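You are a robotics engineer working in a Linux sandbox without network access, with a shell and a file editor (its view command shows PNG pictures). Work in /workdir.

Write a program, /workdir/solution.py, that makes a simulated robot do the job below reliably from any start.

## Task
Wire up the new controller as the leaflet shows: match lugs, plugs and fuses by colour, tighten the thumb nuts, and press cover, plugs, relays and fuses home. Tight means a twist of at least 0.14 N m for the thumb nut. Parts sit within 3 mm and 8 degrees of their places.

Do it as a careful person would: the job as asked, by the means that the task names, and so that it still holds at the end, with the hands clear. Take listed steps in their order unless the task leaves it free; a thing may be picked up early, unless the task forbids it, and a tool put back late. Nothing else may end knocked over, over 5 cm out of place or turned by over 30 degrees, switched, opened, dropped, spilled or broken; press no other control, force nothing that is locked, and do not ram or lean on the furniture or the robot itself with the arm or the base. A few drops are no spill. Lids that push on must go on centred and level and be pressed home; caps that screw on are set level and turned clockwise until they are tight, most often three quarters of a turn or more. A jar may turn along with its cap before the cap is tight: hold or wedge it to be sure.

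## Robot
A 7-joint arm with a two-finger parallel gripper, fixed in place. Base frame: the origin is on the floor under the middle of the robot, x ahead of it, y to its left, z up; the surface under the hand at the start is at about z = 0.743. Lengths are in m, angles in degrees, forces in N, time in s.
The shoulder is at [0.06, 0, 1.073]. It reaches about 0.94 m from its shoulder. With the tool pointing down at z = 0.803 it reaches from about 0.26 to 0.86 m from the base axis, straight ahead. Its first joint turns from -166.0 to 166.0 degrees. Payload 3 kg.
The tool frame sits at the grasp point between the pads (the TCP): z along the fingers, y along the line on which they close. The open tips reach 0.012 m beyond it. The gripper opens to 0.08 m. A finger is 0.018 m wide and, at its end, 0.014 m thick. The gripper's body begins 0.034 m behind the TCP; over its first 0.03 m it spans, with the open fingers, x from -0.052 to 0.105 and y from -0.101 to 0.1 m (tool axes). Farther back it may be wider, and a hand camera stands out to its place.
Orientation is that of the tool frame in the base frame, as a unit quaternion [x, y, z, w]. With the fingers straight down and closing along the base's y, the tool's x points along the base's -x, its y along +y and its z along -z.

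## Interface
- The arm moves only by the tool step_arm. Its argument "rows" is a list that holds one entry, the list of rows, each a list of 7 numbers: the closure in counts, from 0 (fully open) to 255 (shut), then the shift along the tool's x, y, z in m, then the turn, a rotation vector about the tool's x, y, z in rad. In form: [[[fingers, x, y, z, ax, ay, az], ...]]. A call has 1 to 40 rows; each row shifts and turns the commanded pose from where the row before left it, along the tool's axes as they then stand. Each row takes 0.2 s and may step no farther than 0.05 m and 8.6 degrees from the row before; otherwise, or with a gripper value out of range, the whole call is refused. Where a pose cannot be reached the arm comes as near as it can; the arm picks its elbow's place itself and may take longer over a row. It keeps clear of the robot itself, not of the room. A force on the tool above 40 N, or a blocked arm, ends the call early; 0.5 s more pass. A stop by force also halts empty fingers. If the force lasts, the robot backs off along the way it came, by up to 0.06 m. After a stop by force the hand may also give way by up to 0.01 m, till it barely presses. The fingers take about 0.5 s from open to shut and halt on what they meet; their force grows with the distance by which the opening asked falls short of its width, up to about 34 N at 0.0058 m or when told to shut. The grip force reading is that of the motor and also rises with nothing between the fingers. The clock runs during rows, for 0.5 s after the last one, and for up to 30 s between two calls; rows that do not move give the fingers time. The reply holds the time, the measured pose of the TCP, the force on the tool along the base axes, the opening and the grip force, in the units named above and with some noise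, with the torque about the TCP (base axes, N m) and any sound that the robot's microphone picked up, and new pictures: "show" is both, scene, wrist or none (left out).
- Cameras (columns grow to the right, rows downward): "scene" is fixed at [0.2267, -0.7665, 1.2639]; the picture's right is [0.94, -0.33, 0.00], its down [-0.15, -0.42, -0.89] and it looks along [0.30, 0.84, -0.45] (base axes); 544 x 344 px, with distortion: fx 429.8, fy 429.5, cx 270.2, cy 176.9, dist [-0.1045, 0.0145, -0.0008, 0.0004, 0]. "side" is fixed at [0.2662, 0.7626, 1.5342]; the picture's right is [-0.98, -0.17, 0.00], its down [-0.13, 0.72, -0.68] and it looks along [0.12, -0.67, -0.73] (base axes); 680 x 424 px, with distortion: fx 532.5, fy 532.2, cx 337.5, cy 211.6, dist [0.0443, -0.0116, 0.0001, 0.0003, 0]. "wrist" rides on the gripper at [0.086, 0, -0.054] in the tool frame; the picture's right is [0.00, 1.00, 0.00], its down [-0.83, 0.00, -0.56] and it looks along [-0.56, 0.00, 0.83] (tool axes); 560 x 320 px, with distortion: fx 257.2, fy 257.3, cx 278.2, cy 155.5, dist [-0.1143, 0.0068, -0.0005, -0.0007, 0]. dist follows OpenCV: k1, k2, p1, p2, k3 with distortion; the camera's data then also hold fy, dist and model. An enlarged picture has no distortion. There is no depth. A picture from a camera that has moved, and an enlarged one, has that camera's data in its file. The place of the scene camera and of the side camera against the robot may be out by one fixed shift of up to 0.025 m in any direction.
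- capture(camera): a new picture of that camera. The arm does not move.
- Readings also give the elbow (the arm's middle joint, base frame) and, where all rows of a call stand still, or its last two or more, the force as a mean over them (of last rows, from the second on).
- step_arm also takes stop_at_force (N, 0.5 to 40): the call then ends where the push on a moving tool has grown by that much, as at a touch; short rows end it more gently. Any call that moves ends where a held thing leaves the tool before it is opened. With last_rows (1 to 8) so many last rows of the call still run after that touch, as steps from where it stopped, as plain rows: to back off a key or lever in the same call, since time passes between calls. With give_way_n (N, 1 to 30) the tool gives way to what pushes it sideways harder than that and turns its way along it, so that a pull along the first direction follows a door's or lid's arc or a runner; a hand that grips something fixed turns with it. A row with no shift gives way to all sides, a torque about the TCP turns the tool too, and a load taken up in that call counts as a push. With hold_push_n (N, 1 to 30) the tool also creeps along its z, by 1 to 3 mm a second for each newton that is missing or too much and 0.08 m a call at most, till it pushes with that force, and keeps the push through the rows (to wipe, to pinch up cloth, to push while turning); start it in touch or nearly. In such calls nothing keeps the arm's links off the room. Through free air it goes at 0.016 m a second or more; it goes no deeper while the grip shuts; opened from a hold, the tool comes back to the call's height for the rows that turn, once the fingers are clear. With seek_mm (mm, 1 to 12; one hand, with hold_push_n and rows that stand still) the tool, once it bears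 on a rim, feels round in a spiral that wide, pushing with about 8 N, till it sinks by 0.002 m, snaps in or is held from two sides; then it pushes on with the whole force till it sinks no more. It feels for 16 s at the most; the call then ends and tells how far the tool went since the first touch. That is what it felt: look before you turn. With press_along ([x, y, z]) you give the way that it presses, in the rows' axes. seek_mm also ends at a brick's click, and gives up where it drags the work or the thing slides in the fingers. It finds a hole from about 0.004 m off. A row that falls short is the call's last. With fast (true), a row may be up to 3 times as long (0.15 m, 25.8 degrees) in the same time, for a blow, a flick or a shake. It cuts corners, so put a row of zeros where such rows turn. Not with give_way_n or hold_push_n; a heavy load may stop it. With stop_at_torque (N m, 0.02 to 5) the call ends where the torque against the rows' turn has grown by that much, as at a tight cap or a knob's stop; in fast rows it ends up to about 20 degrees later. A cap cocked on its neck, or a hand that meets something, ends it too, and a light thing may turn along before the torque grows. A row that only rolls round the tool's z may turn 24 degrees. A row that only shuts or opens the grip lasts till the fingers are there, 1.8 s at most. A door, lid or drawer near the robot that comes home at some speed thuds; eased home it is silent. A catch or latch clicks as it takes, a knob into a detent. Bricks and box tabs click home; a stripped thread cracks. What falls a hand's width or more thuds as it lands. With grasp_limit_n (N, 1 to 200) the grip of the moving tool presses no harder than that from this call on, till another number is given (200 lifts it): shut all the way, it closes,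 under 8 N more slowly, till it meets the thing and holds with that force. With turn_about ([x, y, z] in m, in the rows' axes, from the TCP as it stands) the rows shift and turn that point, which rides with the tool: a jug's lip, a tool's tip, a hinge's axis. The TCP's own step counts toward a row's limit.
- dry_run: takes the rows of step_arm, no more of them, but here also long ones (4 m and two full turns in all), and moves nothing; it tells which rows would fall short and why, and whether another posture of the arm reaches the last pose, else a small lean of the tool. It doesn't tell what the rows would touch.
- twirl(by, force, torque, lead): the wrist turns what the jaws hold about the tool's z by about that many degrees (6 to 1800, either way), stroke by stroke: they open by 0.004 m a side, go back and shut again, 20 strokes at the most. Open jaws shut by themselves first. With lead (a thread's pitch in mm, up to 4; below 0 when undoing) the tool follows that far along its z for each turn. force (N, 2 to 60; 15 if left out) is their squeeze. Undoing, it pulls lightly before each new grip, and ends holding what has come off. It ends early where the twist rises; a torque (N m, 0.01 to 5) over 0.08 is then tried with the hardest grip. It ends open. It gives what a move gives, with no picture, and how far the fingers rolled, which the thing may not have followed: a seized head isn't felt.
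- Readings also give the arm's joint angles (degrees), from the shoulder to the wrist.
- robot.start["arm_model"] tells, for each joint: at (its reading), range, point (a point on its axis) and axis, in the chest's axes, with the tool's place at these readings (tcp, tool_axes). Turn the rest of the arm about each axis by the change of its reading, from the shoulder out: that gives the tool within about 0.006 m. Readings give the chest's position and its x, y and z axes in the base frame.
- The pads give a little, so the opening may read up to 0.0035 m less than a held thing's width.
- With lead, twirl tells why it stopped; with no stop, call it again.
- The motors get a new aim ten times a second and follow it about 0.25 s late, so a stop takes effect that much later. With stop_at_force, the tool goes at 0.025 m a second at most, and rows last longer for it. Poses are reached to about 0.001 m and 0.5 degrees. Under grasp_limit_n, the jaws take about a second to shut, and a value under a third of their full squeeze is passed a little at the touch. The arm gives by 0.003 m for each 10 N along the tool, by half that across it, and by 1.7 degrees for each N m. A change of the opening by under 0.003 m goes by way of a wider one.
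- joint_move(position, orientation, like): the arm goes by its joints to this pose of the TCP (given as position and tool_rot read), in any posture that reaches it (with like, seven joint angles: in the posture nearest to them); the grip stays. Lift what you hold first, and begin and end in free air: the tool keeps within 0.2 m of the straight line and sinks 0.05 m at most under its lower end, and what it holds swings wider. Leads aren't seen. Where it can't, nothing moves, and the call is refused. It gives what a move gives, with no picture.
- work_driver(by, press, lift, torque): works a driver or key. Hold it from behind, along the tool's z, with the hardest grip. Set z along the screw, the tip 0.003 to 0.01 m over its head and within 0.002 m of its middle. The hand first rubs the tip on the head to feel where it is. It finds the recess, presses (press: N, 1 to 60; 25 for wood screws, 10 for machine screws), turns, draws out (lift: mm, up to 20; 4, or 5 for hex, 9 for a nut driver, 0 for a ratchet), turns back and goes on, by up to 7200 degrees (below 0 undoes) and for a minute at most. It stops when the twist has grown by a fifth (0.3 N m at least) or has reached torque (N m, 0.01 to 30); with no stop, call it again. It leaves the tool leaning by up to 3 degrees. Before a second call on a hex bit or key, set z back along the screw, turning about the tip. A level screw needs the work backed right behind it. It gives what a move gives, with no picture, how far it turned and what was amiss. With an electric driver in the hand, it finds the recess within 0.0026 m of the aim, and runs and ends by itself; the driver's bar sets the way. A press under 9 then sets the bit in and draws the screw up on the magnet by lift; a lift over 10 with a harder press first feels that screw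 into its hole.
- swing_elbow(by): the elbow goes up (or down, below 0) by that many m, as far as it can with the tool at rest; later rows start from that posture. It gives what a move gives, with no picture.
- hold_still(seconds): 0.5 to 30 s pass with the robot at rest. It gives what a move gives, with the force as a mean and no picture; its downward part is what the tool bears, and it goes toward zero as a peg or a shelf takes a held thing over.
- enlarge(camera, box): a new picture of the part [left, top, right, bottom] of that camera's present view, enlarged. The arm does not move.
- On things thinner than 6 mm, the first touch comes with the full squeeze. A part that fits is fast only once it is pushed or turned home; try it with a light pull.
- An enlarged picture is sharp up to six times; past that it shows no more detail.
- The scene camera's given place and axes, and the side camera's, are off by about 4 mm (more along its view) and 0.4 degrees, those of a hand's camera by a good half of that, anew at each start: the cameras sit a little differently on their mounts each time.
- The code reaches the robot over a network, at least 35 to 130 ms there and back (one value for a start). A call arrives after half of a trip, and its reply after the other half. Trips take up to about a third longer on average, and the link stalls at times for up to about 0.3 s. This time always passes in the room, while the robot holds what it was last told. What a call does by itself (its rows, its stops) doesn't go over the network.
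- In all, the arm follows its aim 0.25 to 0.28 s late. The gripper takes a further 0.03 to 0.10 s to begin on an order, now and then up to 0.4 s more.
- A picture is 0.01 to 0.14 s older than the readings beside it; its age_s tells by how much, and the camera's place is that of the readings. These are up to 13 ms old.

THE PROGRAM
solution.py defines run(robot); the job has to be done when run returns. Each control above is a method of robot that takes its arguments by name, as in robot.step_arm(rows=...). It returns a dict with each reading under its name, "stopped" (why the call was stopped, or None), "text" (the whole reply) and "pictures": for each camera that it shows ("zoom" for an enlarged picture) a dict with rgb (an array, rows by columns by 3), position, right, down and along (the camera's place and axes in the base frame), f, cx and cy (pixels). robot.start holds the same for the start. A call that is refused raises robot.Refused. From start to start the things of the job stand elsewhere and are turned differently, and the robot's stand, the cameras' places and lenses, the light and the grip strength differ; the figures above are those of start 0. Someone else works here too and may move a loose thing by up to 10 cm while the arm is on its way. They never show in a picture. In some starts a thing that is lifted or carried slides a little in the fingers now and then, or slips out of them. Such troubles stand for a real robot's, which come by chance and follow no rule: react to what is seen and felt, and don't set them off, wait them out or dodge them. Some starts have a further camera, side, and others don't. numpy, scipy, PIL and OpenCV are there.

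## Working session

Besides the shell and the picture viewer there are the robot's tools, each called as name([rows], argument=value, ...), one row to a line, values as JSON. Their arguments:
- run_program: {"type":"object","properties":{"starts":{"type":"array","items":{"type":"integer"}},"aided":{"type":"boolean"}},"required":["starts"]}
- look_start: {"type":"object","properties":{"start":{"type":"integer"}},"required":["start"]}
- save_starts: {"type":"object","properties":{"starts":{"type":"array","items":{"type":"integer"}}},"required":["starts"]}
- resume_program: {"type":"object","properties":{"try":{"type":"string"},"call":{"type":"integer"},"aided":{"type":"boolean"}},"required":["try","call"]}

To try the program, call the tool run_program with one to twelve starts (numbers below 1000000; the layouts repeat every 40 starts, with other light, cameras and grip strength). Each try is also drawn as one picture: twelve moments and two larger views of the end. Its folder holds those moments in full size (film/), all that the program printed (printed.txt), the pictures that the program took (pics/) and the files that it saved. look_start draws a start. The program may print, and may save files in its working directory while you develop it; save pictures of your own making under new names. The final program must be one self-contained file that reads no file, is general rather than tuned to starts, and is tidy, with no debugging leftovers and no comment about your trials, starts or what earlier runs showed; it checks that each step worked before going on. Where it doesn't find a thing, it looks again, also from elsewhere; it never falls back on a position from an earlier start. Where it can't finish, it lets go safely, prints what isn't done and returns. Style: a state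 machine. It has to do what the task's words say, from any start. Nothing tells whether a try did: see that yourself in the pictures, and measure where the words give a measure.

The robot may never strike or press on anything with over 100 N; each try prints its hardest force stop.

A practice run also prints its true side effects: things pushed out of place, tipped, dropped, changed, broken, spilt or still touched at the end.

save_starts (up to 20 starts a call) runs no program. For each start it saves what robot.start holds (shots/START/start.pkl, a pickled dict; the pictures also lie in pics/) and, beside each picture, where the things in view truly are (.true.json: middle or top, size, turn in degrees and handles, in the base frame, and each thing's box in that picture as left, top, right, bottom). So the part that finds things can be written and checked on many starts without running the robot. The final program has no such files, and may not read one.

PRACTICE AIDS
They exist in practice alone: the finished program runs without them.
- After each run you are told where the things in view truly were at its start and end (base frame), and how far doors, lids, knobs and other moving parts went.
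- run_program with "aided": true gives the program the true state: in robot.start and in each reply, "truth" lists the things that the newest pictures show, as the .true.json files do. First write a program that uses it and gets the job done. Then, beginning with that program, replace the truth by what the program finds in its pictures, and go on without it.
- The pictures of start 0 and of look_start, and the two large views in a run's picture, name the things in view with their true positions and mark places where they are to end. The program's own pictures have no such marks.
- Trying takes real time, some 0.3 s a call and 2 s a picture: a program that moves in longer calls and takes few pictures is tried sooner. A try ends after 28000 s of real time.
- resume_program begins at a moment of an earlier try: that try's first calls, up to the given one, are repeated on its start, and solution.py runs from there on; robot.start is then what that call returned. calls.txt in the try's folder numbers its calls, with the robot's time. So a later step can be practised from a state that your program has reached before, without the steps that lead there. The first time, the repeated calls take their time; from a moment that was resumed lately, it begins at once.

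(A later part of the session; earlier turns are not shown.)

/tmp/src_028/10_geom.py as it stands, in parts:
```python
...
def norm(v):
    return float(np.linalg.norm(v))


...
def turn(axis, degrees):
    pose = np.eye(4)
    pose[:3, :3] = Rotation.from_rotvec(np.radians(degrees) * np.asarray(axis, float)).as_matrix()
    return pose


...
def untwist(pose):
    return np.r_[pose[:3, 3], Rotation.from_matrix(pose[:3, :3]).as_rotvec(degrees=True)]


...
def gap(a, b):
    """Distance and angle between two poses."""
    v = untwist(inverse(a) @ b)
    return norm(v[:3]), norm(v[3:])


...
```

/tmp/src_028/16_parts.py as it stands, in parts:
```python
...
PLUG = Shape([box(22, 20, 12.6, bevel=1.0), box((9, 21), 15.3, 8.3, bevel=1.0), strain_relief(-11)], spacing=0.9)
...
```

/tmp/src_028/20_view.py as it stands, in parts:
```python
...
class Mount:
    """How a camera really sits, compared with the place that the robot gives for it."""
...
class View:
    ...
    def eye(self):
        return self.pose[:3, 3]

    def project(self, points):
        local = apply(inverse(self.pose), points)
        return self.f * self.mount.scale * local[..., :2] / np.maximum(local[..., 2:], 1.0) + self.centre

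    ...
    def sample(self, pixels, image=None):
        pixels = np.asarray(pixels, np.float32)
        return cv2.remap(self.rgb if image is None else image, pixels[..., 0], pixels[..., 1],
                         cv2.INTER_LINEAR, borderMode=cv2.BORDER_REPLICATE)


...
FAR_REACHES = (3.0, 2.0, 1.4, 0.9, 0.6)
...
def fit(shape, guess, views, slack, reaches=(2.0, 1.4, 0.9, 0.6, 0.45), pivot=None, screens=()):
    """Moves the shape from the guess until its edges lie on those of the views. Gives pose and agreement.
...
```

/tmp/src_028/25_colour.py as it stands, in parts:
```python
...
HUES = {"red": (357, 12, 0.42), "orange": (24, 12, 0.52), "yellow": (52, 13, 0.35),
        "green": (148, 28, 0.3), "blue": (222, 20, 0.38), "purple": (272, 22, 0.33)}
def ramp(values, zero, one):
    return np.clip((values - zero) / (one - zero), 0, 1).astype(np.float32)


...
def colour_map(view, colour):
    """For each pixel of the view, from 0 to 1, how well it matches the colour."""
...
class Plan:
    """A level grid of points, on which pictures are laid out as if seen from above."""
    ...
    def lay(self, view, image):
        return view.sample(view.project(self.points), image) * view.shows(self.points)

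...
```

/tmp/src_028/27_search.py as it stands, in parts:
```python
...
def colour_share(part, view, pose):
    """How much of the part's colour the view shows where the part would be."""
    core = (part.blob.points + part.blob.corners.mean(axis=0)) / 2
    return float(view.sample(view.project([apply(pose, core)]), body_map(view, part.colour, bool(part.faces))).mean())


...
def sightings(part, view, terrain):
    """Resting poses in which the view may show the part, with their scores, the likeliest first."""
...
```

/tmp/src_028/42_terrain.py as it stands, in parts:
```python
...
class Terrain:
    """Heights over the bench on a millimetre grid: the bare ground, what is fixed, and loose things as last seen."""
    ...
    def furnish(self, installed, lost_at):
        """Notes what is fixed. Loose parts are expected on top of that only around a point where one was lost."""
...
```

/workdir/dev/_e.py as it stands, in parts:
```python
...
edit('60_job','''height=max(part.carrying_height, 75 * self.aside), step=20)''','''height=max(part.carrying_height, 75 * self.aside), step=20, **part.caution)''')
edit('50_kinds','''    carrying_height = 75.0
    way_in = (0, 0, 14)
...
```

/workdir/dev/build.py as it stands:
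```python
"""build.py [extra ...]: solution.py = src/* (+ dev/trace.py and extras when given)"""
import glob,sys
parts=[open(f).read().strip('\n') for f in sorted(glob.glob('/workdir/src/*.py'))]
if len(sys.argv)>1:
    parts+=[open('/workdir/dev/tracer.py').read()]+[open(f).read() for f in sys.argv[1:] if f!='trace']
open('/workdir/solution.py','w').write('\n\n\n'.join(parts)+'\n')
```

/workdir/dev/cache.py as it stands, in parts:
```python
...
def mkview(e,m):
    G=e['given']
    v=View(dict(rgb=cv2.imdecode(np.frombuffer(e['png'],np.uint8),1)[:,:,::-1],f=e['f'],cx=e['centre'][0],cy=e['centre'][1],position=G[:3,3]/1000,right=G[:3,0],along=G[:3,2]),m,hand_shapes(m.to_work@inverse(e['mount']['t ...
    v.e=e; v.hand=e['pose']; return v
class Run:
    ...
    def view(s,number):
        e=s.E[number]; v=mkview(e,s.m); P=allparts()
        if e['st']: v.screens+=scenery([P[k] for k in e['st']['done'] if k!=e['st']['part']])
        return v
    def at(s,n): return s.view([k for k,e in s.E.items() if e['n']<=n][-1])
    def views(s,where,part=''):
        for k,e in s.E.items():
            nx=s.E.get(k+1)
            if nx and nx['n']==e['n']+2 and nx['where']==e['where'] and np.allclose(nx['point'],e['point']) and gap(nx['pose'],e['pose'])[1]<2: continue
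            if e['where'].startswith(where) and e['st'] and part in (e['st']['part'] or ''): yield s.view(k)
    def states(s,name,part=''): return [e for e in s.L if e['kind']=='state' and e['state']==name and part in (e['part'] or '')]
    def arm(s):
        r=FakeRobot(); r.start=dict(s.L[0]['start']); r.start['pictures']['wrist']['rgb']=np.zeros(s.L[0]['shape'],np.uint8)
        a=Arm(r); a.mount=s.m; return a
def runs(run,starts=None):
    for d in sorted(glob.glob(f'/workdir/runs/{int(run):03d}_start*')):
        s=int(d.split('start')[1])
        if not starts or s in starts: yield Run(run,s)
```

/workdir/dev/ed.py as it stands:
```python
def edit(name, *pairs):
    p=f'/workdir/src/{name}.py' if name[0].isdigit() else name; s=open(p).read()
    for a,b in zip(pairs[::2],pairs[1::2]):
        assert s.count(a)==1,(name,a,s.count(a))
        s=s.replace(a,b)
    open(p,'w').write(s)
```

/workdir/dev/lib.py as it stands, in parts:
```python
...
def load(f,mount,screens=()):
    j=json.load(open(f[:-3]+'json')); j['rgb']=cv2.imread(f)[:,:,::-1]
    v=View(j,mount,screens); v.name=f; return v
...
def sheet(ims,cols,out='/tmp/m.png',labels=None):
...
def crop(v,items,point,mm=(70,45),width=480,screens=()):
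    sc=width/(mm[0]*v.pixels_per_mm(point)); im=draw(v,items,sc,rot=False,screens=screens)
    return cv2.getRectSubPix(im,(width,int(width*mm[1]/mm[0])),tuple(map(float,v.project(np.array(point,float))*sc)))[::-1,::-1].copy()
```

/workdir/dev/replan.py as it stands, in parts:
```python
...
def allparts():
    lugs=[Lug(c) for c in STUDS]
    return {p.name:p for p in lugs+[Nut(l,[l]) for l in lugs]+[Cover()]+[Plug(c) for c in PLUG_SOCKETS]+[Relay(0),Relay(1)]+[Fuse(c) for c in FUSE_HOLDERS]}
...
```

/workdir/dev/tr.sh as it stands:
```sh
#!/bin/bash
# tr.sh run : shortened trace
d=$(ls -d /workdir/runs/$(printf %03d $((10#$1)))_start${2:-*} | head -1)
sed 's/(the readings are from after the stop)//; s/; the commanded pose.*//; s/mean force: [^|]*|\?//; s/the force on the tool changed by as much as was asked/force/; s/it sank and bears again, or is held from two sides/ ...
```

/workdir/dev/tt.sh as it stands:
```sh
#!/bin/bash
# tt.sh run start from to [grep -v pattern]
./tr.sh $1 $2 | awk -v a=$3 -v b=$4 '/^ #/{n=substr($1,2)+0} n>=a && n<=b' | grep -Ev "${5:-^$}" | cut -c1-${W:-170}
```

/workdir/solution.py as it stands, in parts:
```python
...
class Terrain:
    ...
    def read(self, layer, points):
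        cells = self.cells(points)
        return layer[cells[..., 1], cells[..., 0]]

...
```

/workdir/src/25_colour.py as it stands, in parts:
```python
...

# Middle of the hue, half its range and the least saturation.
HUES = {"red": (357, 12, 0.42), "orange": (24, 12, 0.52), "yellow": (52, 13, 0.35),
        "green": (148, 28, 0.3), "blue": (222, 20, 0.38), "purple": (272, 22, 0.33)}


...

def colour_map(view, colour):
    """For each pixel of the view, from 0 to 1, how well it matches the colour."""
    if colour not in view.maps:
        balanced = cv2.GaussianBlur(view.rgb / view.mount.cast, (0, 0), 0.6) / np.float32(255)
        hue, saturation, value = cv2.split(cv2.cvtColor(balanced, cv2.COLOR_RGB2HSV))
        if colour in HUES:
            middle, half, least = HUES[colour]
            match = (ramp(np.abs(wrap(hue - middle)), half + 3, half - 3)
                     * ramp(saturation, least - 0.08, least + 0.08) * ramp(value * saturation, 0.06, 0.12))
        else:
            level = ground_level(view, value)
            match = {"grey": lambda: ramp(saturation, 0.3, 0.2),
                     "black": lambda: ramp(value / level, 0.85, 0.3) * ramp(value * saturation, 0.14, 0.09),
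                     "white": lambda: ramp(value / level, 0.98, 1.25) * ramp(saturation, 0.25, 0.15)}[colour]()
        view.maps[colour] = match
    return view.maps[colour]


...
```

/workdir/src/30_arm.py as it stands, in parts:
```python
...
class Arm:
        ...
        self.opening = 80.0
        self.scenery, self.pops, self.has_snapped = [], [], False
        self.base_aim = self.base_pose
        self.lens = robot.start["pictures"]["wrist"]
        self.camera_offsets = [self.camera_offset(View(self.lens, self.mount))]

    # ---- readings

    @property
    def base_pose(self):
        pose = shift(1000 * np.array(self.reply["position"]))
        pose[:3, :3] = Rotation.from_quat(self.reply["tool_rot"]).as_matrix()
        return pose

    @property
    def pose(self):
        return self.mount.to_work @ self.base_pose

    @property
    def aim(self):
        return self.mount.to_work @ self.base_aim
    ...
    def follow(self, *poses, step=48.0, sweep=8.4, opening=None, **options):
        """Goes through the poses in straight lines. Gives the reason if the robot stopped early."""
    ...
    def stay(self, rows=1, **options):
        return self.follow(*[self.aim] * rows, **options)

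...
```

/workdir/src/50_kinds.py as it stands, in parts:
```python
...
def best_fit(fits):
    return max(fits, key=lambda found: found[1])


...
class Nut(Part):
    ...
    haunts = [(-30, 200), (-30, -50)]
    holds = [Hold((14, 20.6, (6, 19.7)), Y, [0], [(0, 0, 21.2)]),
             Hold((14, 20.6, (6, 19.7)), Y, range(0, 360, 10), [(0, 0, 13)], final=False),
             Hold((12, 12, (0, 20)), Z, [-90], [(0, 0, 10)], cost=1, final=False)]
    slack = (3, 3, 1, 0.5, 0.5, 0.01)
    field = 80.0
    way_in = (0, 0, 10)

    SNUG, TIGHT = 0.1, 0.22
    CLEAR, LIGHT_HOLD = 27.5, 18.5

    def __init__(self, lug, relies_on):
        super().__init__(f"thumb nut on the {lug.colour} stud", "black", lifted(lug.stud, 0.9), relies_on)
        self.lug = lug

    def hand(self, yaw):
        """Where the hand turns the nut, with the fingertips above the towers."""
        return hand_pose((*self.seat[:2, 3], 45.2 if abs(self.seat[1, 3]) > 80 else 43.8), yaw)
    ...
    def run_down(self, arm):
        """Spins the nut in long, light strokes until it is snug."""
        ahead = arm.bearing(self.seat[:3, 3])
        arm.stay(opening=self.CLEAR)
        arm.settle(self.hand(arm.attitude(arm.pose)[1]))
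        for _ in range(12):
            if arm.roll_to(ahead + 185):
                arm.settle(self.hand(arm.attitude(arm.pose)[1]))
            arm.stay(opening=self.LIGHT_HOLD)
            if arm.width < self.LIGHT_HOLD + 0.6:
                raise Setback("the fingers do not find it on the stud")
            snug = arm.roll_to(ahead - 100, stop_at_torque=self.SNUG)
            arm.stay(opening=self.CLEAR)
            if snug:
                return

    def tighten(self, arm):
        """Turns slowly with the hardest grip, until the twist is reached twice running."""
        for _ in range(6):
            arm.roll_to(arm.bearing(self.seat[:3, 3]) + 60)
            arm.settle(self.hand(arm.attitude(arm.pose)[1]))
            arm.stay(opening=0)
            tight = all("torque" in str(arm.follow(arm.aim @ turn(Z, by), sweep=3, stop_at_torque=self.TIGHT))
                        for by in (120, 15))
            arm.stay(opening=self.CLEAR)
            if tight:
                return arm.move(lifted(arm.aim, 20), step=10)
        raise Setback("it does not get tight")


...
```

View /tmp/m.png

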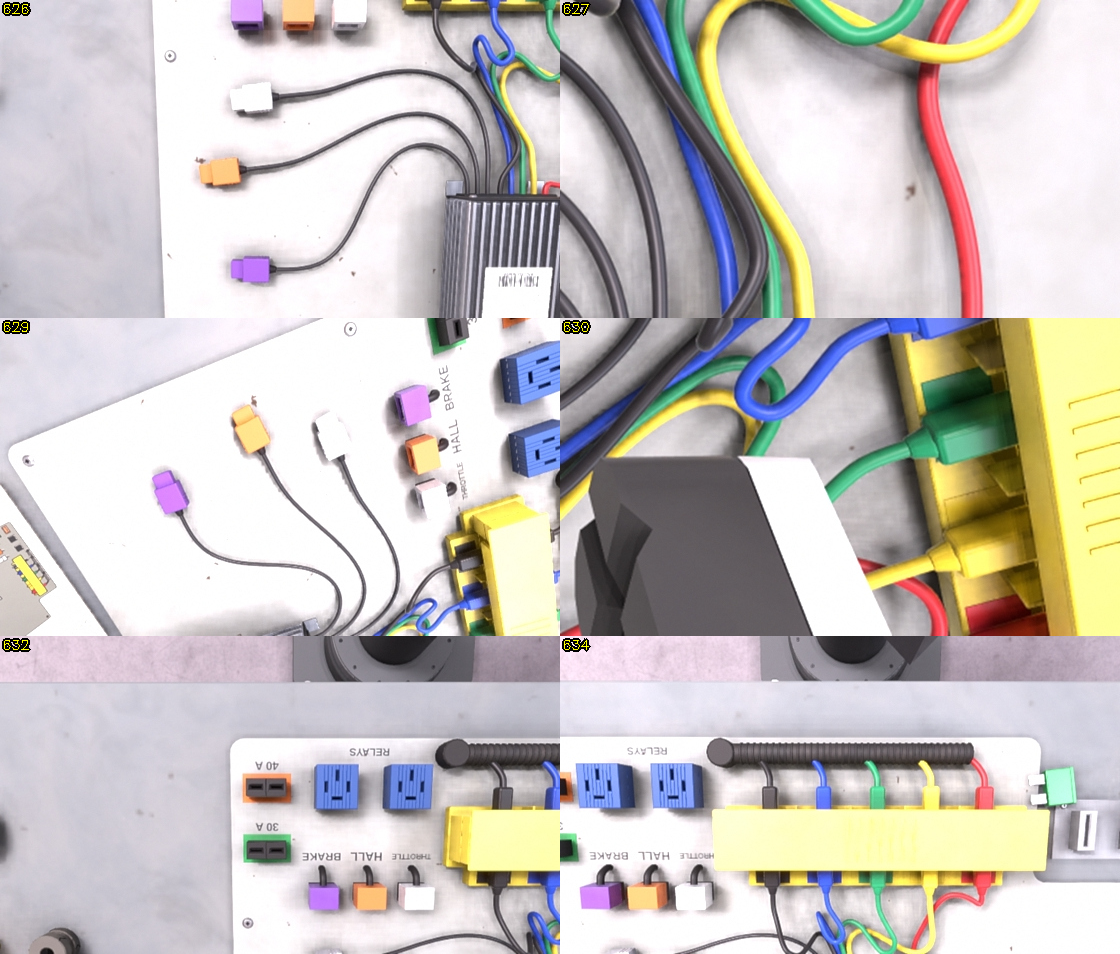

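```bash
cd /workdir/dev; ls ../runs | tr '\n' ' '; cat > mk_white.py <<'EOF'
from cache import *
S=[]
for d in sorted(glob.glob('/workdir/runs/0*')):
    run,s=int(os.path.basename(d)[:3]),int(d.split('start')[1])
    if run<20 or not os.path.exists(d+'/log.pkl'): continue
    try: R=Run(run,s)
    except Exception as e: continue
    for name in ('white plug','orange plug','purple plug'):
        vs=list(R.views('look_around',name))
        if not vs: continue
        pl=[e for e in R.states('plan',name) if e['n']>=vs[0].e['n']]
        truth=pl[0]['partpose'] if pl else None
        for v in vs[:2]:
            if pl and v.e['n']>pl[0]['n']: continue
            e={k:x for k,x in v.e.items() if k!='st'}
            S.append(dict(run=run,start=s,name=name,e=e,mount=R.m.__dict__,truth=truth,done=v.e['st']['done']))
pickle.dump(S,open('/tmp/plugs.pkl','wb'))
for x in S:
    if x['name']=='white plug':
        m=Mount(); m.__dict__.update(x['mount']); v=mkview(x['e'],m)
        P=Plan((150,-200,0),60,4); c=v.sample(v.project(P.points)).max(axis=2)
        print((x['start'],int(np.median(c))),end=' ')
EOF
python mk_white.py
```

```text
002_start1 004_start0 005_start0 006_start0 007_start1 008_start2 008_start3 008_start4 008_start5 009_start1 010_start0 010_start16 010_start17 010_start18 010_start19 010_start22 010_start29 010_start3 010_start30 010_start32 010_start4 010_start9 011_start32 012_start32 013_start0 014_start0 015_start0 016_start1 017_start1 018_start1 019_start1 020_start0 020_start16 020_start18 020_start19 020_start22 020_start29 020_start3 020_start30 020_start4 020_start9 021_start40 021_start41 021_start42 021_start44 021_start45 021_start46 021_start47 021_start48 021_start49 021_start50 021_start51 021_start52 022_start101 022_start105 022_start110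 022_start114 022_start80 022_start84 022_start86 022_start87 022_start89 022_start93 022_start96 022_start97 023_start86 024_start86 025_start86 026_start86 027_start86 028_start133 028_start134 028_start135 028_start140 028_start141 028_start143 028_start144 028_start145 028_start146 028_start147 028_start148 028_start151 (0, 225) (16, 171) (18, 202) (19, 170) (22, 253) (22, 253) (29, 208) (3, 203) (30, 186) (4, 211) (9, 193) (9, 177) (44, 190) (45, 207) (46, 190) (51, 193) (52, 240) (133, 218) (134, 185) (135, 210) (140, 254) (140, 254) (141, 165) (143, 183) (144, 241) (144, 228) (145, 215) (146, 212) (147, 208) (148, 215) (151, 162) 
```

```bash
cd /workdir/dev; cat > t_white.py <<'EOF'
from cache import *
S=pickle.load(open('/tmp/plugs.pkl','rb'))
def mk(x):
    m=Mount(); m.__dict__.update(x['mount']); return mkview(x['e'],m)
if __name__=='__main__':
  ims=[];lab=[]
  for x in S:
    if x['name']=='white plug' and x['start'] in (22,140,144,52):
        v=mk(x); c=x['truth'][:3,3] if x['truth'] is not None else np.array([109,-218,6.])
        P=Plan((c[0],c[1],8),45,0.4)
        a=v.sample(v.project(P.points)); g=np.clip((a.min(axis=2)-150)*2.4,0,255)
        w=P.lay(v,colour_map(v,'white'))*255
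        ims.append(np.vstack([a[:,:,::-1],np.dstack([g]*3),np.dstack([w]*3)]).astype(np.uint8)); lab.append(f"{x['start']} {a[112,112].astype(int)}")
  sheet(ims,7,labels=lab)
EOF
python t_white.py
```

```text
(no output)
```

View /tmp/m.png

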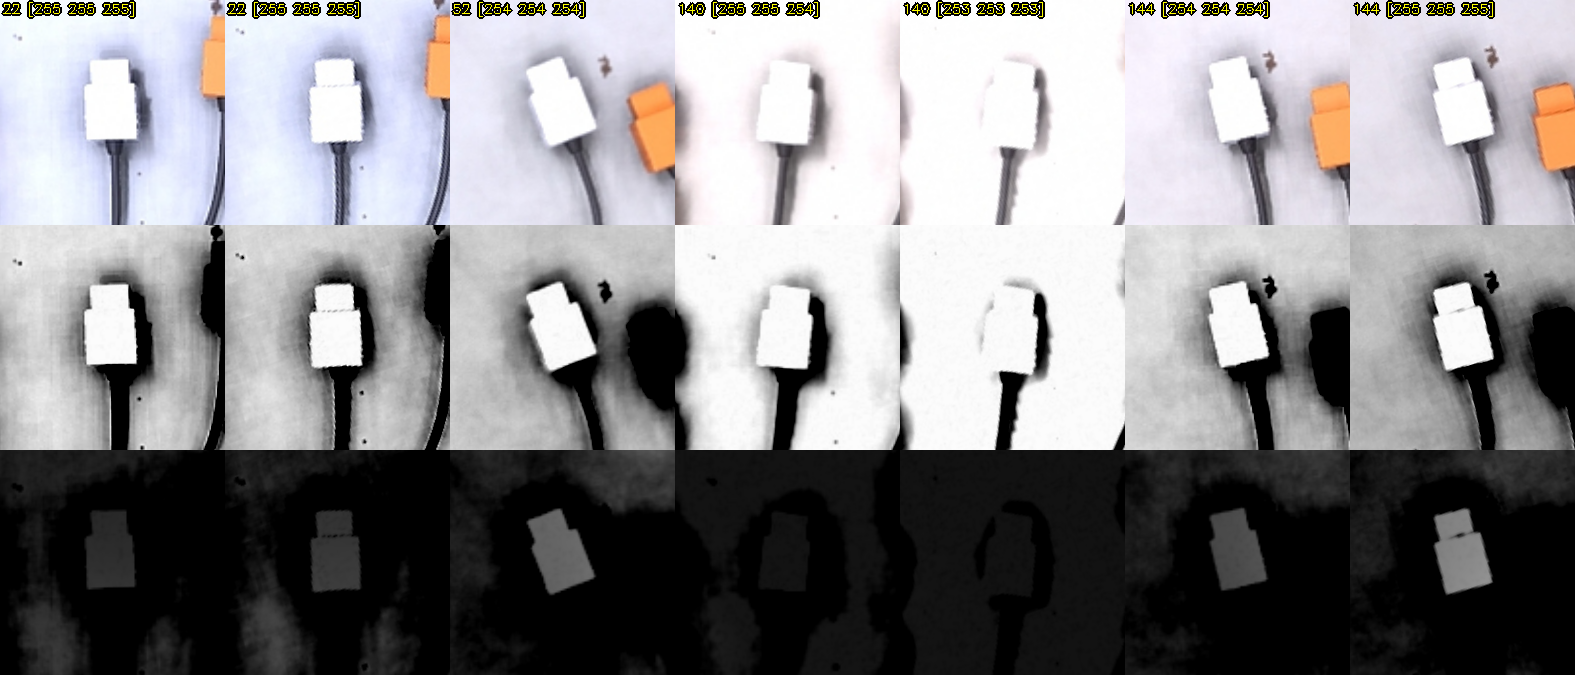

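```bash
cd /workdir/dev; cat > t_white2.py <<'EOF'
from t_white import *
P=allparts(); T=Terrain(); T.furnish([P[k] for k in S[0]['done']],None)
gain=float(sys.argv[1]) if len(sys.argv)>1 else 1
for name in sys.argv[2:] or ('white','orange','purple'):
  o=[]
  for x in S:
    if not x['name'].startswith(name): continue
    v=mk(x); v.rgb=np.minimum(v.rgb*gain,255); part=P[x['name']]
    c=x['truth'][:3,3] if x['truth'] is not None else np.array([109,-218,6.])
    f=sightings(part,v,T)
    k=[i for i,(p,s) in enumerate(f) if norm((p[:3,3]-c)[:2])<14]
    o.append(f"{x['start']}:{k[0]}/{f[k[0]][1]:.2f}" if k else f"{x['start']}:MISS")
  print(name,' '.join(o))
EOF
python t_white2.py 1 white orange
python - <<'EOF'
from ed import *
edit('25_colour','''def colour_map(view, colour):''','''def glaring_spots(view):
    """Overexposed patches no wider than a plug. Its shadow sets a white thing off even from ground that glares too."""
    glare = ramp(cv2.GaussianBlur(view.rgb.min(axis=2), (0, 0), 0.6), 240, 251)
    return cv2.morphologyEx(glare, cv2.MORPH_TOPHAT, np.ones([int(27 * view.f / view.eye[2]) | 1] * 2))


def colour_map(view, colour):''',
'''            middle, half, least = HUES[colour]
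''','''            middle, half, least = HUES[colour]
            if colour == "orange":  # Overexposed, it turns towards yellow.
                middle = middle + 8 * ramp(view.rgb[..., 0], 244, 252)
''',
'''"white": lambda: ramp(value / level, 0.98, 1.25) * ramp(saturation, 0.25, 0.15)}[colour]()''',
'''"white": lambda: np.maximum(ramp(value / level, 0.98, 1.25) * ramp(saturation, 0.25, 0.15),
                                                 glaring_spots(view))}[colour]()''')
EOF
python t_white2.py 1; python t_white2.py 1.2
```

```text
white 0:0/0.70 16:0/0.73 18:0/0.71 19:0/0.82 22:MISS 22:MISS 29:0/0.71 3:0/0.78 30:0/0.71 4:0/0.77 9:0/0.54 9:0/0.75 44:0/0.73 45:0/0.65 46:0/0.56 51:0/0.70 52:0/0.50 133:0/0.70 134:0/0.71 135:0/0.61 140:MISS 140:MISS 141:0/0.65 143:0/0.76 144:1/0.39 144:0/0.62 145:0/0.76 146:0/0.58 147:0/0.76 148:0/0.69 151:0/0.73
orange 0:0/0.84 16:0/0.85 18:0/0.76 19:0/0.83 22:0/0.81 29:0/0.79 3:0/0.79 30:0/0.79 4:0/0.81 9:0/0.79 44:0/0.86 45:0/0.82 46:0/0.69 51:0/0.76 52:0/0.82 133:0/0.81 134:0/0.81 135:0/0.82 140:MISS 140:MISS 141:0/0.76 143:0/0.80 144:0/0.82 145:0/0.82 146:0/0.80 147:0/0.85 148:0/0.78 151:0/0.80
white 0:0/0.66 16:0/0.73 18:0/0.71 19:0/0.83 22:0/0.59 22:0/0.74 29:0/0.71 3:0/0.78 30:0/0.71 4:0/0.77 9:0/0.54 9:0/0.75 44:0/0.73 45:0/0.65 46:0/0.56 51:0/0.58 52:0/0.66 133:0/0.67 134:0/0.71 135:0/0.61 140:0/0.74 140:0/0.78 141:0/0.65 143:0/0.76 144:0/0.67 144:0/0.74 145:0/0.76 146:0/0.68 147:0/0.73 148:0/0.64 151:0/0.73
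orange 0:0/0.84 16:0/0.85 18:0/0.76 19:0/0.83 22:0/0.81 29:0/0.80 3:0/0.79 30:0/0.79 4:0/0.81 9:0/0.80 44:0/0.86 45:0/0.82 46:0/0.69 51:0/0.82 52:0/0.82 133:0/0.80 134:0/0.81 135:0/0.82 140:0/0.55 140:0/0.40 141:0/0.83 143:0/0.80 144:0/0.82 145:0/0.82 146:0/0.80 147:0/0.85 148:0/0.79 151:0/0.80
purple 0:0/0.86 16:0/0.89 18:0/0.83 19:0/0.86 22:0/0.86 29:0/0.85 3:0/0.88 30:0/0.85 4:0/0.87 9:0/0.87 44:0/0.87 45:0/0.87 46:0/0.83 51:0/0.87 52:0/0.84 133:0/0.86 134:0/0.77 135:0/0.87 140:0/0.82 141:0/0.78 143:0/0.84 144:0/0.89 145:0/0.86 146:0/0.88 147:0/0.88 148:0/0.86 151:0/0.84
white 0:0/0.71 16:0/0.67 18:0/0.81 19:0/0.70 22:0/0.70 22:0/0.81 29:0/0.75 3:0/0.74 30:0/0.70 4:0/0.78 9:0/0.54 9:0/0.75 44:0/0.57 45:0/0.62 46:0/0.58 51:0/0.63 52:0/0.85 133:0/0.75 134:0/0.65 135:0/0.62 140:MISS 140:MISS 141:0/0.64 143:0/0.71 144:0/0.71 144:0/0.82 145:0/0.81 146:0/0.63 147:0/0.77 148:0/0.73 151:0/0.72
orange 0:0/0.83 16:0/0.85 18:0/0.73 19:0/0.83 22:0/0.76 29:0/0.74 3:0/0.75 30:0/0.77 4:0/0.78 9:0/0.78 44:0/0.85 45:0/0.78 46:0/0.68 51:0/0.80 52:0/0.79 133:0/0.77 134:0/0.78 135:0/0.77 140:MISS 140:MISS 141:0/0.83 143:0/0.79 144:0/0.76 145:0/0.81 146:0/0.76 147:0/0.84 148:0/0.71 151:0/0.80
purple 0:0/0.86 16:0/0.89 18:0/0.82 19:0/0.86 22:0/0.35 29:0/0.85 3:0/0.88 30:0/0.86 4:0/0.87 9:0/0.87 44:0/0.87 45:0/0.87 46:0/0.83 51:0/0.87 52:0/0.84 133:0/0.86 134:0/0.83 135:0/0.86 140:MISS 141:0/0.86 143:0/0.84 144:0/0.88 145:0/0.86 146:0/0.88 147:0/0.88 148:0/0.86 151:0/0.84
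```

```bash
cd /workdir/dev; python - <<'EOF'
from t_white import *
for name in ('orange','purple'):
  o=[]
  for x in S:
    if not x['name'].startswith(name): continue
    v=mk(x); c=v.sample(v.project(Plan(x['truth'][:3,3]+(0,0,6),5,1).points)).reshape(-1,3).mean(0)
    h=cv2.cvtColor((c/v.mount.cast/255).astype(np.float32)[None,None],cv2.COLOR_RGB2HSV)[0,0]
    if c.max()>235: o.append(f"{x['start']}:{c.astype(int)} h{h[0]:.0f} s{h[1]:.2f}")
  print(name,'; '.join(o))
R=Run(28,140); print(R.m.cast)
for n,pt in ((624,(0,50,45.6)),(634,(0,50,45.6)),(629,(0,-90,45.6))):
    v=R.at(n); c=v.sample(v.project(Plan(np.array(pt),5,1).points)).reshape(-1,3).mean(0)
    print(c,cv2.cvtColor((c/v.mount.cast/255).astype(np.float32)[None,None],cv2.COLOR_RGB2HSV)[0,0])
EOF
```

```text
orange 0:[254 132  59] h26 s0.74; 18:[254 152  79] h26 s0.70; 22:[254 181 102] h32 s0.67; 29:[254 151  78] h27 s0.70; 3:[254 155  80] h28 s0.68; 30:[247 141  74] h26 s0.71; 4:[250 157  88] h26 s0.67; 9:[238 141  75] h26 s0.69; 44:[248 135  63] h24 s0.77; 45:[254 143  71] h27 s0.71; 51:[254 155  79] h26 s0.72; 52:[254 153  80] h26 s0.71; 133:[254 145  75] h26 s0.69; 134:[254 134  62] h24 s0.76; 135:[254 148  75] h27 s0.70; 140:[254 201 122] h39 s0.53; 140:[254 211 130] h42 s0.50; 144:[254 161  84] h29 s0.68; 145:[252 143  75] h25 s0.72; 146:[247 151  83] h26 s0.69; 147:[254 145  70] h26 s0.72; 148:[254 160  91] h27 s0.66
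purple 22:[174 111 254] h281 s0.48; 140:[209 127 254] h280 s0.48
[1.   0.98 1.02]
[254.72 254.8  142.91] [63.34  0.46  1.02]
[254.48 254.61 191.  ] [65.54  0.28  1.02]
[254.51 254.67 225.91] [70.4   0.15  1.02]
```

```bash
cd /workdir/dev; python - <<'EOF'
from ed import *
edit('25_colour','''# Middle of the hue, half its range and the least saturation.
HUES = {"red": (357, 12, 0.42), "orange": (24, 12, 0.52), "yellow": (52, 13, 0.35),
        "green": (148, 28, 0.3), "blue": (222, 20, 0.38), "purple": (272, 22, 0.33)}
''','''# Middle of the hue, half its range, the least saturation, and how far the hue drifts when overexposed.
HUES = {"red": (357, 12, 0.42, 0), "orange": (24, 12, 0.52, 10), "yellow": (52, 13, 0.35, 6),
        "green": (148, 28, 0.3, 0), "blue": (222, 20, 0.38, 0), "purple": (272, 22, 0.33, 10)}
''',
'''            middle, half, least = HUES[colour]
            if colour == "orange":  # Overexposed, it turns towards yellow.
                middle = middle + 8 * ramp(view.rgb[..., 0], 244, 252)
''','''            middle, half, least, drift = HUES[colour]
            overexposed = ramp(view.rgb.max(axis=2), 244, 252)
            middle, least = middle + drift * overexposed, least * (1 - 0.2 * overexposed)
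''')
EOF
python t_white2.py 1 orange; python t_white2.py 1.15 orange purple| tr ' ' '\n' | grep -E "^(22|140|144)" | tr '\n' ' '; python - <<'EOF'
from cache import *
R=Run(28,140); P=allparts(); part=P['white plug']; T=Terrain()
for n in (626,629):
    v=R.at(n); rough=sightings(part,v,T)[0][0]
    p,q=best_fit(fit(PLUG,rough@t,[v],part.slack,FAR_REACHES) for t in part.lookalikes); print(untwist(p),q,colour_share(part,v,p))
EOF
```

```text
orange 0:0/0.84 16:0/0.85 18:0/0.76 19:0/0.83 22:0/0.82 29:0/0.80 3:0/0.79 30:0/0.79 4:0/0.81 9:0/0.80 44:0/0.86 45:0/0.81 46:0/0.69 51:0/0.82 52:0/0.82 133:0/0.80 134:0/0.80 135:0/0.82 140:0/0.67 140:0/0.74 141:0/0.83 143:0/0.80 144:0/0.82 145:0/0.82 146:0/0.80 147:0/0.85 148:0/0.79 151:0/0.80
22:0/0.84 140:0/0.13 140:MISS 144:0/0.85 22:0/0.85 140:0/0.83 144:0/0.89 [ 107.69 -217.22    6.43   -4.15    6.11  -83.91] 0.8888888888888888 1.0
[ 108.26 -216.32    6.55    0.44   -2.66  -85.18] 0.7310344827586207 1.0
```

```bash
cd /workdir/dev; W=210 ./tt.sh 28 145 183 241 'fit|view|settle<tighten' | sed 's/<install//; s/ d\[[^]]*\]//' 
```

```text
 #183 t366 roll_to<run_down p[0.2 -83.4 46. ] y-116 l0 F[0.5 0.8 -0.3] w19.9/5 
 #184 t367 run_down p[0.2 -83.4 45.9] y-116 l0 F[-0.1 -0. 0.1] w28.0/0 
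 #185 t370 roll_to<run_down p[0.4 -84.3 45.8] y170 l0 F[-0.3 0.3 -0.2] w28.0/0 
 #186 t372 run_down p[0.2 -83.9 46.4] y169 l0 F[-0.1 0.5 0.1] w20.0/5 
 #187 t376 roll_to<run_down p[0.2 -83.6 46.2] y-116 l0 F[1. 0.1 0.7] w19.6/5 
 #188 t377 run_down p[0.2 -83.6 46.1] y-116 l0 F[0.1 0.1 -0. ] w27.6/0 
 #189 t380 roll_to<run_down p[0. -84.6 45.4] y170 l1 F[-0.3 -0.1 0.2] w27.6/0 
 #190 t381 run_down p[0.3 -83.9 45.6] y169 l0 F[-0.3 0.1 0.1] w19.9/2 
 #191 t385 roll_to<run_down p[0.2 -83.7 45.7] y-116 l0 F[0.8 -0.4 0.4] w20.1/2 
 #192 t386 run_down p[0.1 -83.8 45.6] y-116 l0 F[0.1 -0.1 0.1] w28.0/0 
 #193 t389 roll_to<run_down p[0.7 -84. 45.5] y170 l0 F[0.4 0.2 0.5] w28.0/0 
 #194 t391 run_down p[0.2 -83.8 45.5] y169 l0 F[0.3 -0.1 0.1] w19.9/5 
 #195 t396 roll_to<run_down p[-0. -84.1 45.8] y-116 l0 F[1.2 -1.1 0.4] w19.9/5 
 #196 t397 run_down p[-0. -84.1 45.8] y-116 l0 F[0.1 0. -0. ] w27.6/0 
 #197 t400 roll_to<run_down p[-0.3 -84.4 45.6] y170 l1 F[1. -0.7 -1. ] w27.6/0 
 #198 t401 run_down p[-0.3 -83.7 46. ] y169 l0 F[-0.3 0.5 0.2] w20.1/3 
 #199 t406 roll_to<run_down p[0. -83.9 46. ] y-116 l0 F[0.1 -0.6 -0.4] w20.1/2 
 #200 t407 run_down p[-0. -83.9 45.9] y-116 l0 F[-0.1 -0.2 0.1] w27.9/0 
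 #201 t410 roll_to<run_down p[0.5 -84.1 46.1] y170 l1 F[-0.7 -0.8 -1. ] w27.9/0 
 #202 t412 run_down p[0.7 -83.9 46. ] y169 l0 F[0.1 -0.1 -0.1] w19.7/5 
 #203 t416 roll_to<run_down p[0.5 -84. 45.8] y-45 l0 F[0.4 -2.1 0.8] w20.1/5 stop 11: the torque grew by the amount asked
 #204 t417 run_down p[0.5 -84. 45.8] y-45 l0 F[-0.2 -0.3 -0.1] w28.4/0 
 #205 t418 roll_to<tighten p[0.3 -83.6 45.6] y45 l0 F[-2. 0.6 0.4] w28.4/0 
 #207 t420 tighten p[0.4 -83.5 45.8] y45 l0 F[-0. 0.4 0.2] w18.9/23 stop 1: the force on the tool passed its limit at 40 N 
 #208 t422 tighten p[0.2 -83.6 45.9] y32 l0 F[0.6 -0.3 0.7] w19.0/23 stop 5: the torque grew by the amount asked
 #209 t424 tighten p[0.2 -83.6 46. ] y17 l0 F[1.7 -2. -0.1] w19.2/23 
 #210 t425 tighten p[0.2 -83.7 45.9] y17 l0 F[-0.3 0.2 -0.1] w27.9/0 
 #211 t426 roll_to<tighten p[0.2 -83.6 45.9] y45 l0 F[0.3 -0.3 0.1] w27.9/0 
 #213 t428 tighten p[0.2 -83.7 45.5] y45 l0 F[-0. 0.5 2. ] w19.0/23 
 #214 t431 tighten p[0. -83.9 45.7] y31 l0 F[0.2 -0.9 0.5] w19.0/24 stop 6: the torque grew by the amount asked
 #215 t433 tighten p[-0. -83.9 45.7] y16 l0 F[-0.2 -0.5 -0.2] w18.9/23 
 #216 t434 tighten p[0. -84. 45.7] y16 l0 F[-0.2 0.3 0. ] w27.7/0 
 #217 t435 roll_to<tighten p[0.2 -84.3 45.6] y45 l0 F[0. -1.1 0.3] w27.7/0 
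 #219 t436 tighten p[0.1 -83.8 45.6] y45 l0 F[0.1 0.8 0.8] w18.6/23 stop 1: the force on the tool passed its limit at 40 N 
 #220 t439 tighten p[0.1 -83.9 45.7] y31 l0 F[-0.4 -0.6 -0.5] w19.1/23 stop 6: the torque grew by the amount asked
 #221 t442 tighten p[0.2 -83.8 45.7] y16 l0 F[-1.6 0.4 2. ] w19.0/23 
 #222 t443 tighten p[0.2 -83.9 45.7] y16 l0 F[-0.1 0.3 0.2] w27.8/0 
 #223 t444 roll_to<tighten p[0. -84.1 45.5] y44 l0 F[0.2 -0.6 -0.1] w27.8/0 
 #225 t446 tighten p[0. -83.9 45.8] y44 l0 F[-0.3 0.2 1.3] w19.2/23 stop 1: the force on the tool passed its limit at 40 N 
 #226 t449 tighten p[-0. -83.9 45.9] y29 l0 F[0.7 0.3 -0.3] w19.2/23 stop 6: the torque grew by the amount asked
 #227 t451 tighten p[-0. -83.9 45.9] y14 l0 F[-1.7 2.4 2.8] w18.9/23 
 #228 t452 tighten p[-0. -83.9 45.9] y14 l0 F[-0.3 -0. -0.1] w28.2/0 
 #229 t453 roll_to<tighten p[0. -83.7 45.9] y45 l0 F[-0.5 0.6 -0.8] w28.2/0 
 #231 t454 tighten p[0.1 -83.9 45. ] y45 l0 F[-0.3 0.2 0.2] w19.5/23 
 #232 t457 tighten p[0.2 -83.8 45.8] y29 l0 F[-0.3 -0.7 -0.3] w19.1/24 stop 7: the torque grew by the amount asked
 #233 t459 tighten p[0.2 -83.9 45.8] y14 l0 F[-0.2 1.5 0.7] w19.0/23 
 #234 t460 tighten p[0.2 -83.8 45.8] y13 l0 F[-0.1 -0.1 0. ] w27.8/0 
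 #235 t461 roll_to<tighten p[0.2 -83.8 45.6] y45 l0 F[0.1 -0.4 0.9] w27.8/0 
 #237 t463 tighten p[0.2 -83.7 45.6] y45 l0 F[-0.2 0.2 -0.3] w19.2/22 
 #238 t468 tighten p[0.4 -83.8 45.7] y1 l0 F[-0.8 -1.9 0.9] w18.9/23 stop 16: the torque grew by the amount asked
 #239 t470 tighten p[0.4 -83.9 45.8] y-14 l0 F[0.6 -0.8 0.5] w18.9/22 
 #240 t471 tighten p[0.5 -84. 45.8] y-14 l0 F[0.1 -0.1 0.2] w27.7/0 
thumb nut on the black stud: it does not get tight
== recover thumb nut on the black stud (after call 240, cpu 31)
 #241 t472 let_go<let_go_safely p[0.5 -84. 45.8] y-14 l0 F[-0.3 0.3 0.2] w27.7/0 
```

```bash
cd /workdir/dev; python - <<'EOF'
from cache import *
for R in runs(28):
    o=[];prev=None
    for e in R.L:
        if e['kind']!='move': continue
        if e['kw'].get('stop_at_torque',0)>0.2:
            o.append(f"{gap(e['pose'],prev['pose'])[1]:.0f}{'*' if e['reply']['stopped'] else '_'}{e['reply']['torque'][2]*100:.0f}")
        elif o and o[-1]!='|': o.append('|')
        prev=e
    print(R.start,f"{max(e['reply']['finger_force'] for e in R.L if e['kind']=='move'):.0f}N",' '.join(o)[:420])
EOF
```

```text
133 29N 11*1 1*-8 | 19*-12 2*-9 | 13*-16 1*-11 | 7*-14 1*-10 | 28*-14 2*-15 | 1*-14 2*-15 | 19*-7 1*0 |
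134 32N 13*-6 2*-12 | 9*-17 2*-13 | 9*-15 1*-9 | 10*-9 2*-6 | 2*-17 1*-6 | 7*-9 2*-7 | 1*-6 1*-8 | 12*-8 2*-13 | 1*-13 1*-10 |
135 36N 12*-15 1*-5 | 9*-7 2*-18 | 25*-7 2*-7 | 6*-12 1*-14 | 19*-10 2*-4 | 1*-15 1*-4 | 17*-6 1*-1 | 0*-3 0*-7 | 34*-4 1*-7 | 20*-5 0*-2 |
140 24N 20*-8 1*-2 | 22*-6 2*1 | 15*-1 15_17 | 21*0 1*0 | 15*-5 2*-1 | 17*-7 1*-2 | 10*-4 2*-3 | 3*-4 1*-3 | 26*-5 1*-2 | 16*4 1*4 | 23*0 1*-7 | 11*-4 1*-2 |
141 31N 16*-13 2*-7 | 17*-8 2*-2 | 27*-3 3*-11 | 8*-11 1*-8 | 30*-12 1*-5 | 19*-10 2*-5 | 1*-13 1*-8 | 16*-9 1*-4 | 0*11 15_15 | 1*14 15_13 | 1*-3 0*-4 |
143 40N 8*-13 2*-4 | 1*0 0*-2 | 10*-8 5*-11 | 2*-9 2*-10 | 13*-18 1*-8 | 2*-17 1*-12 | 12*1 1*-11 | 29*-15 2*-3 | 17*-6 0*-13 |
144 32N 15*-11 2*-9 | 16*-11 1*-10 | 5*-12 12*-6 | 1*-8 3*-9 | 8*-17 2*-15 | 2*-12 1*-4 | 31*-18 1*-13 | 4*-8 2*-13 |
145 24N 13*0 15_6 | 14*0 15_7 | 14*-7 15_5 | 15*-5 15_2 | 16*7 15_1 | 44*-7 15_4 | 17*-3 15_-1 | 117_6 3_16 | 21*-4 15_8 | 117_-2 3_9 | 117_4 3_8 | 117_2 3_4 | 117_5 3_1 | 117_10 3_4 | 3*0 1*-7 | 25*-1 1*2 | 8*-7 2*0 | 15*-4 1*1 | 7*-10 1*0 | 117_-1 3_6 | 117_-4 3_1 | 117_10 3_0 | 2*-2 15_-4 | 27*-8 15_-2 | 29*-5 15_10 | 25*-9 1*-3 | 2*4 15_9 | 3*-2 1*3 | 22*-2 2*3 | 3*0 1*-4 | 10*-6 1*-1 |
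146 26N 24*6 3*-10 | 13*-3 2*-13 | 12*-14 3*-7 | 9*-12 2*-6 | 22*-10 2*-6 | 9*-12 1*0 | 28*-8 2*-2 | 17*-7 1*-4 |
147 42N 18*-12 2*-13 | 19*-14 2*-16 | 11*-12 1*0 | 1*-9 1*-17 | 10*-13 2*-12 | 0*-7 0*-5 | 10*-6 1*-19 | 14*-10 2*-16 | 14*-15 2*-7 |
148 35N 24*-12 2*-18 | 17*-1 1*-10 | 2*-14 1*-6 | 10*-7 2*-8 | 3*-17 1*-7 | 8*-11 2*-7 | 1*-16 2*-16 | 12*-5 2*-11 | 1*1 0*-7 |
151 40N 15*-16 1*-21 | 15*-2 2*-6 | 12*-8 2*-7 | 13*-12 2*-6 | 12*-11 1*-3 | 11*-17 1*-8 | 1*-13 0*-6 |
```

```bash
cd /workdir/dev; python - <<'EOF'
from cache import *
free=[]
for R in runs(28):
    o=[];prev=None
    for e in R.L:
        if e['kind']!='move': continue
        if e['kw'].get('stop_at_torque',0)>0.2 and not prev['kw'].get('stop_at_torque'):
            o.append(f"{prev['reply']['torque'][2]*100:.0f}>{gap(e['pose'],prev['pose'])[1]:.0f}{'*' if e['reply']['stopped'] else '_'}")
        if e['opening']>25 and e['pose'][2,3]>80: free.append(e['reply']['torque'][2])
        prev=e
    print(R.start,' '.join(o)[:200])
print(np.mean(free),np.std(free))
EOF
ls ../runs/00[4-9]* -d; grep -rl "twirl" ../runs/*/solution.py ../ex 2>/dev/null | head; ls ../ex
```

```text
133 -5>11* -2>19* 2>13* -1>7* 0>28* 3>1* -3>19*
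134 -2>13* -1>9* 3>9* 2>10* 4>2* 5>7* 4>1* 0>12* 4>1*
135 -1>12* -4>9* 4>25* -3>6* 2>19* 6>1* 0>17* 0>0* 0>34* 4>20*
140 1>20* 4>22* 2>15* -1>21* -4>15* 1>17* -1>10* 3>3* -1>26* -3>16* 1>23* -6>11*
141 -7>16* 1>17* 0>27* -1>8* 7>30* -1>19* 5>1* 1>16* 0>0* -2>1* -1>1*
143 -1>8* -3>1* 0>10* -1>2* -4>13* 5>2* 1>12* 0>29* 0>17*
144 -1>15* 3>16* 0>5* 6>1* 2>8* 3>2* 1>31* 0>4*
145 -4>13* 1>14* 0>14* 4>15* 1>16* 2>44* -3>17* 4>117_ 4>21* -3>117_ 4>117_ 4>117_ 0>117_ 5>117_ -2>3* -5>25* -3>8* -1>15* -4>7* -3>117_ 6>117_ 2>117_ -2>2* -2>27* -2>29* 2>25* 0>2* -2>3* -3>22* 3>3* 0>10
146 6>24* 6>13* -1>12* -6>9* -1>22* 1>9* -2>28* 1>17*
147 -1>18* 3>19* 1>11* 1>1* -1>10* 8>0* 4>10* 7>14* 3>14*
148 5>24* -1>17* 3>2* 1>10* 0>3* 0>8* -5>1* -7>12* -3>1*
151 -3>15* -2>15* -2>12* 2>13* -1>12* -1>11* -5>1*
-0.001705937794533459 0.019758491239279405
../runs/004_start0
../runs/005_start0
../runs/006_start0
../runs/007_start1
../runs/008_start2
../runs/008_start3
../runs/008_start4
../runs/008_start5
../runs/009_start1
../runs/013_start0/solution.py
../runs/014_start0/solution.py
../runs/015_start0/solution.py
../runs/016_start1/solution.py
../runs/018_start1/solution.py
../ex/nut.py
../ex/all1.py
_resume.py
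all1.py
collect.py
cov.py
fine.py
lean.py
nut.py
only.py
ring.py
rock.py
short.py
survey.py
tq.py
```

```bash
cd /workdir; cat ex/tq.py | head -50; for r in 016 017 018 019; do echo "== $r"; grep -c . runs/${r}_start1/printed.txt; grep -l "def tq\|tq" runs/${r}_start1/solution.py; done; grep -v "^  #" runs/016_start1/printed.txt | tail -30 | cut -c1-200
```

```text
def _go(self):
    arm=self.arm
    def T():
        t=[]
        for _ in range(3): arm.stay(); t.append(arm.torque[2])
        return np.round(np.mean(t),3)
    print([ (k,v) for k,v in arm.reply.items() if 'allow' in k or 'joint' in k])
    arm.roll_to(-100); arm.stay(opening=0); y0=arm.attitude(arm.pose)[1]
    for k in range(2):
        s=arm.follow(arm.aim@turn(Z,90),sweep=3,stop_at_torque=0.2); print('STOP',s,y0-arm.attitude(arm.pose)[1],T())
    arm.follow(arm.aim@turn(Z,-40),sweep=8); print('BACK',y0-arm.attitude(arm.pose)[1],T())
    for k in range(40):
        arm.follow(arm.aim@turn(Z,4)); t=T(); print('STEP',round(y0-arm.attitude(arm.pose)[1],1),t,arm.width,arm.reply.get('heard'))
        if abs(t)>0.8 or arm.reply.get('heard'): break
    arm.let_go(8)
Job.put_in=_go
== 016
0
== 017
0
== 018
0
== 019
0
```

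```bash
cd /workdir; for f in $(grep -l "^STEP" runs/*/trace.txt runs/*/printed.txt); do echo $f; grep -E "^(STOP|BACK|STEP)" $f | awk '{if($1=="STEP") printf "%s:%s ",$2,$3; else print}'; done; for f in $(grep -l "twirl" runs/01*/calls.txt); do echo $f; grep twirl $f | head -3 | cut -c1-250; done; grep -h "rolled" runs/01[3-8]*/trace.txt | tail -4 | cut -c1-300
```

```text
runs/019_start1/trace.txt
STOP stopped in row 6: the torque grew by the amount asked; the commanded pose is now the measured one 15.20474579834778 -0.023
STOP stopped in row 2: the torque grew by the amount asked; the commanded pose is now the measured one 16.226043291516454 0.027
BACK -23.94702689666383 0.0
-20.0:0.02 -15.9:0.01 -11.9:0.01 -8.0:-0.017 -3.7:0.01 0.2:0.04 4.3:0.033 8.3:0.033 12.2:0.057 16.0:0.083 20.2:0.01 24.1:0.19 27.9:0.127 32.1:0.167 36.0:0.14 40.2:0.11 44.3:0.04 48.2:-0.12 52.0:0.067 56.1:0.147 59.9:0.143 64.0:0.137 68.0:0.097 72.2:0.027 76.2:0.007 80.2:0.143 84.0:0.133 88.0:0.167 92.1:0.103 96.2:0.077 100.0:0.013 104.4:0.073 108.1:0.1 112.2:0.153 116.0:0.247 120.1:0.1 124.4:0.07 128.1:0.033 132.2:-0.017 136.2:0.15 runs/016_start1/calls.txt
224 267.4 s twirl
226 307.0 s twirl
228 346.6 s twirl
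runs/018_start1/calls.txt
173 266.4 s twirl
189 327.8 s twirl
263 473.2 s twirl
  #173 t266 _nut<put_in p[ -0.4 -83.6  43.8] y-40 l0 d[0. 0. 0.] F[ 0.5 -0.5 -0.2] w31.2/0 mean force: [0.04, -0.18, -0.28] | fingers rolled: 216.0 | strokes: 5 | stopped: the twist at the wrist rose to the torque asked for
  #189 t328 _nut<put_in p[ -0.1 -83.8  44.7] y1 l0 d[0. 0. 0.] F[-0.   0.2 -0.7] w31.6/0 mean force: [0.06, 0.0, 0.04] | fingers rolled: 360.0 | strokes: 6
  #263 t473 _nut<put_in p[  1.2 -43.   44.7] y-0 l0 d[0. 0. 0.] F[-0.8 -0.3  0.5] w31.8/0 mean force: [-0.3, 0.64, -0.05] | fingers rolled: 360.0 | strokes: 4
  #279 t507 _nut<put_in p[ -0.3 -41.7  43.8] y-45 l0 d[0. 0. 0.] F[ 1.3  0.2 -0.1] w31.9/0 mean force: [0.02, 0.15, -0.11] | fingers rolled: 105.0 | strokes: 3 | stopped: the twist at the wrist rose to the torque asked for
```

```bash
cd /workdir/dev; python - <<'EOF'
from ed import *
edit('50_kinds','''    SNUG, TIGHT = 0.1, 0.22
''','''    SNUG, TIGHT = 0.1, 0.14
''','''        """Turns slowly with the hardest grip, until the twist is reached twice running."""
        for _ in range(6):
''','''        """Turns slowly with the hardest grip until the twist is passed twice running, by as much as the grip allows."""
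        for excess in (0.08, 0.06, 0.04, 0.03, 0.02, 0.02):
''','''            arm.stay(opening=0)
            tight = all("torque" in str(arm.follow(arm.aim @ turn(Z, by), sweep=3, stop_at_torque=self.TIGHT))
                        for by in (120, 15))
''','''            arm.stay(opening=self.LIGHT_HOLD)
            arm.stay(opening=0)
            tight = all("torque" in str(arm.follow(arm.aim @ turn(Z, by), sweep=3, stop_at_torque=self.TIGHT + excess))
                        for by in (115, 40))
''')
edit('30_arm','''    @property
    def torque(self):
        return self.mount.to_work[:3, :3] @ self.reply["torque"]

''','')
EOF
cat > ends.py <<'EOF'
"""ends.py run : last views of fuses and relays"""
from cache import *
P=allparts(); ims=[];lab=[]
for R in runs(sys.argv[1]):
    vs=list(R.views('look_at_seat'))
    for name in ('green fuse','orange fuse'):
        p=P[name]; c=p.middle(p.seat); w=[v for v in vs if norm(v.e['point']-c)<1]
        ims.append(crop(w[-1],[],c,(56,50),130) if w else np.zeros((10,10,3),np.uint8)); lab.append(str(R.start))
sheet(ims,8,labels=lab)
EOF
python ends.py 28
```

```text
(no output)
```

View /tmp/m.png

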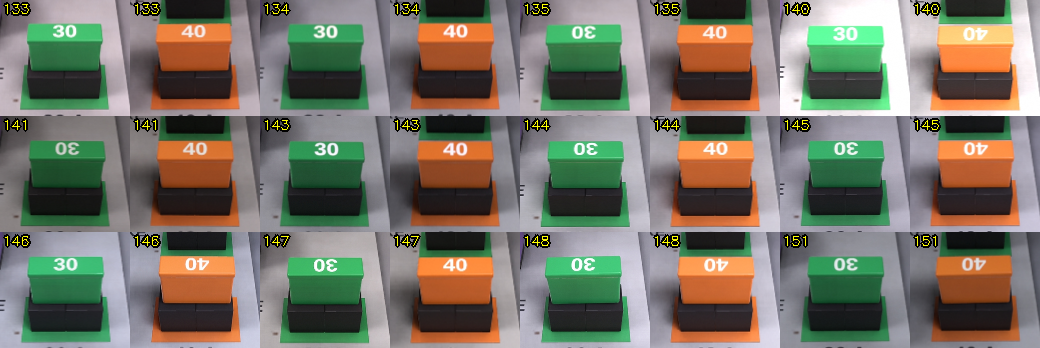

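```bash
cd /workdir; python dev/build.py trace && python -c "import ast;ast.parse(open('solution.py').read())" && rm -rf /tmp/src_029 && cp -r src /tmp/src_029
```

```text
(no output)
```

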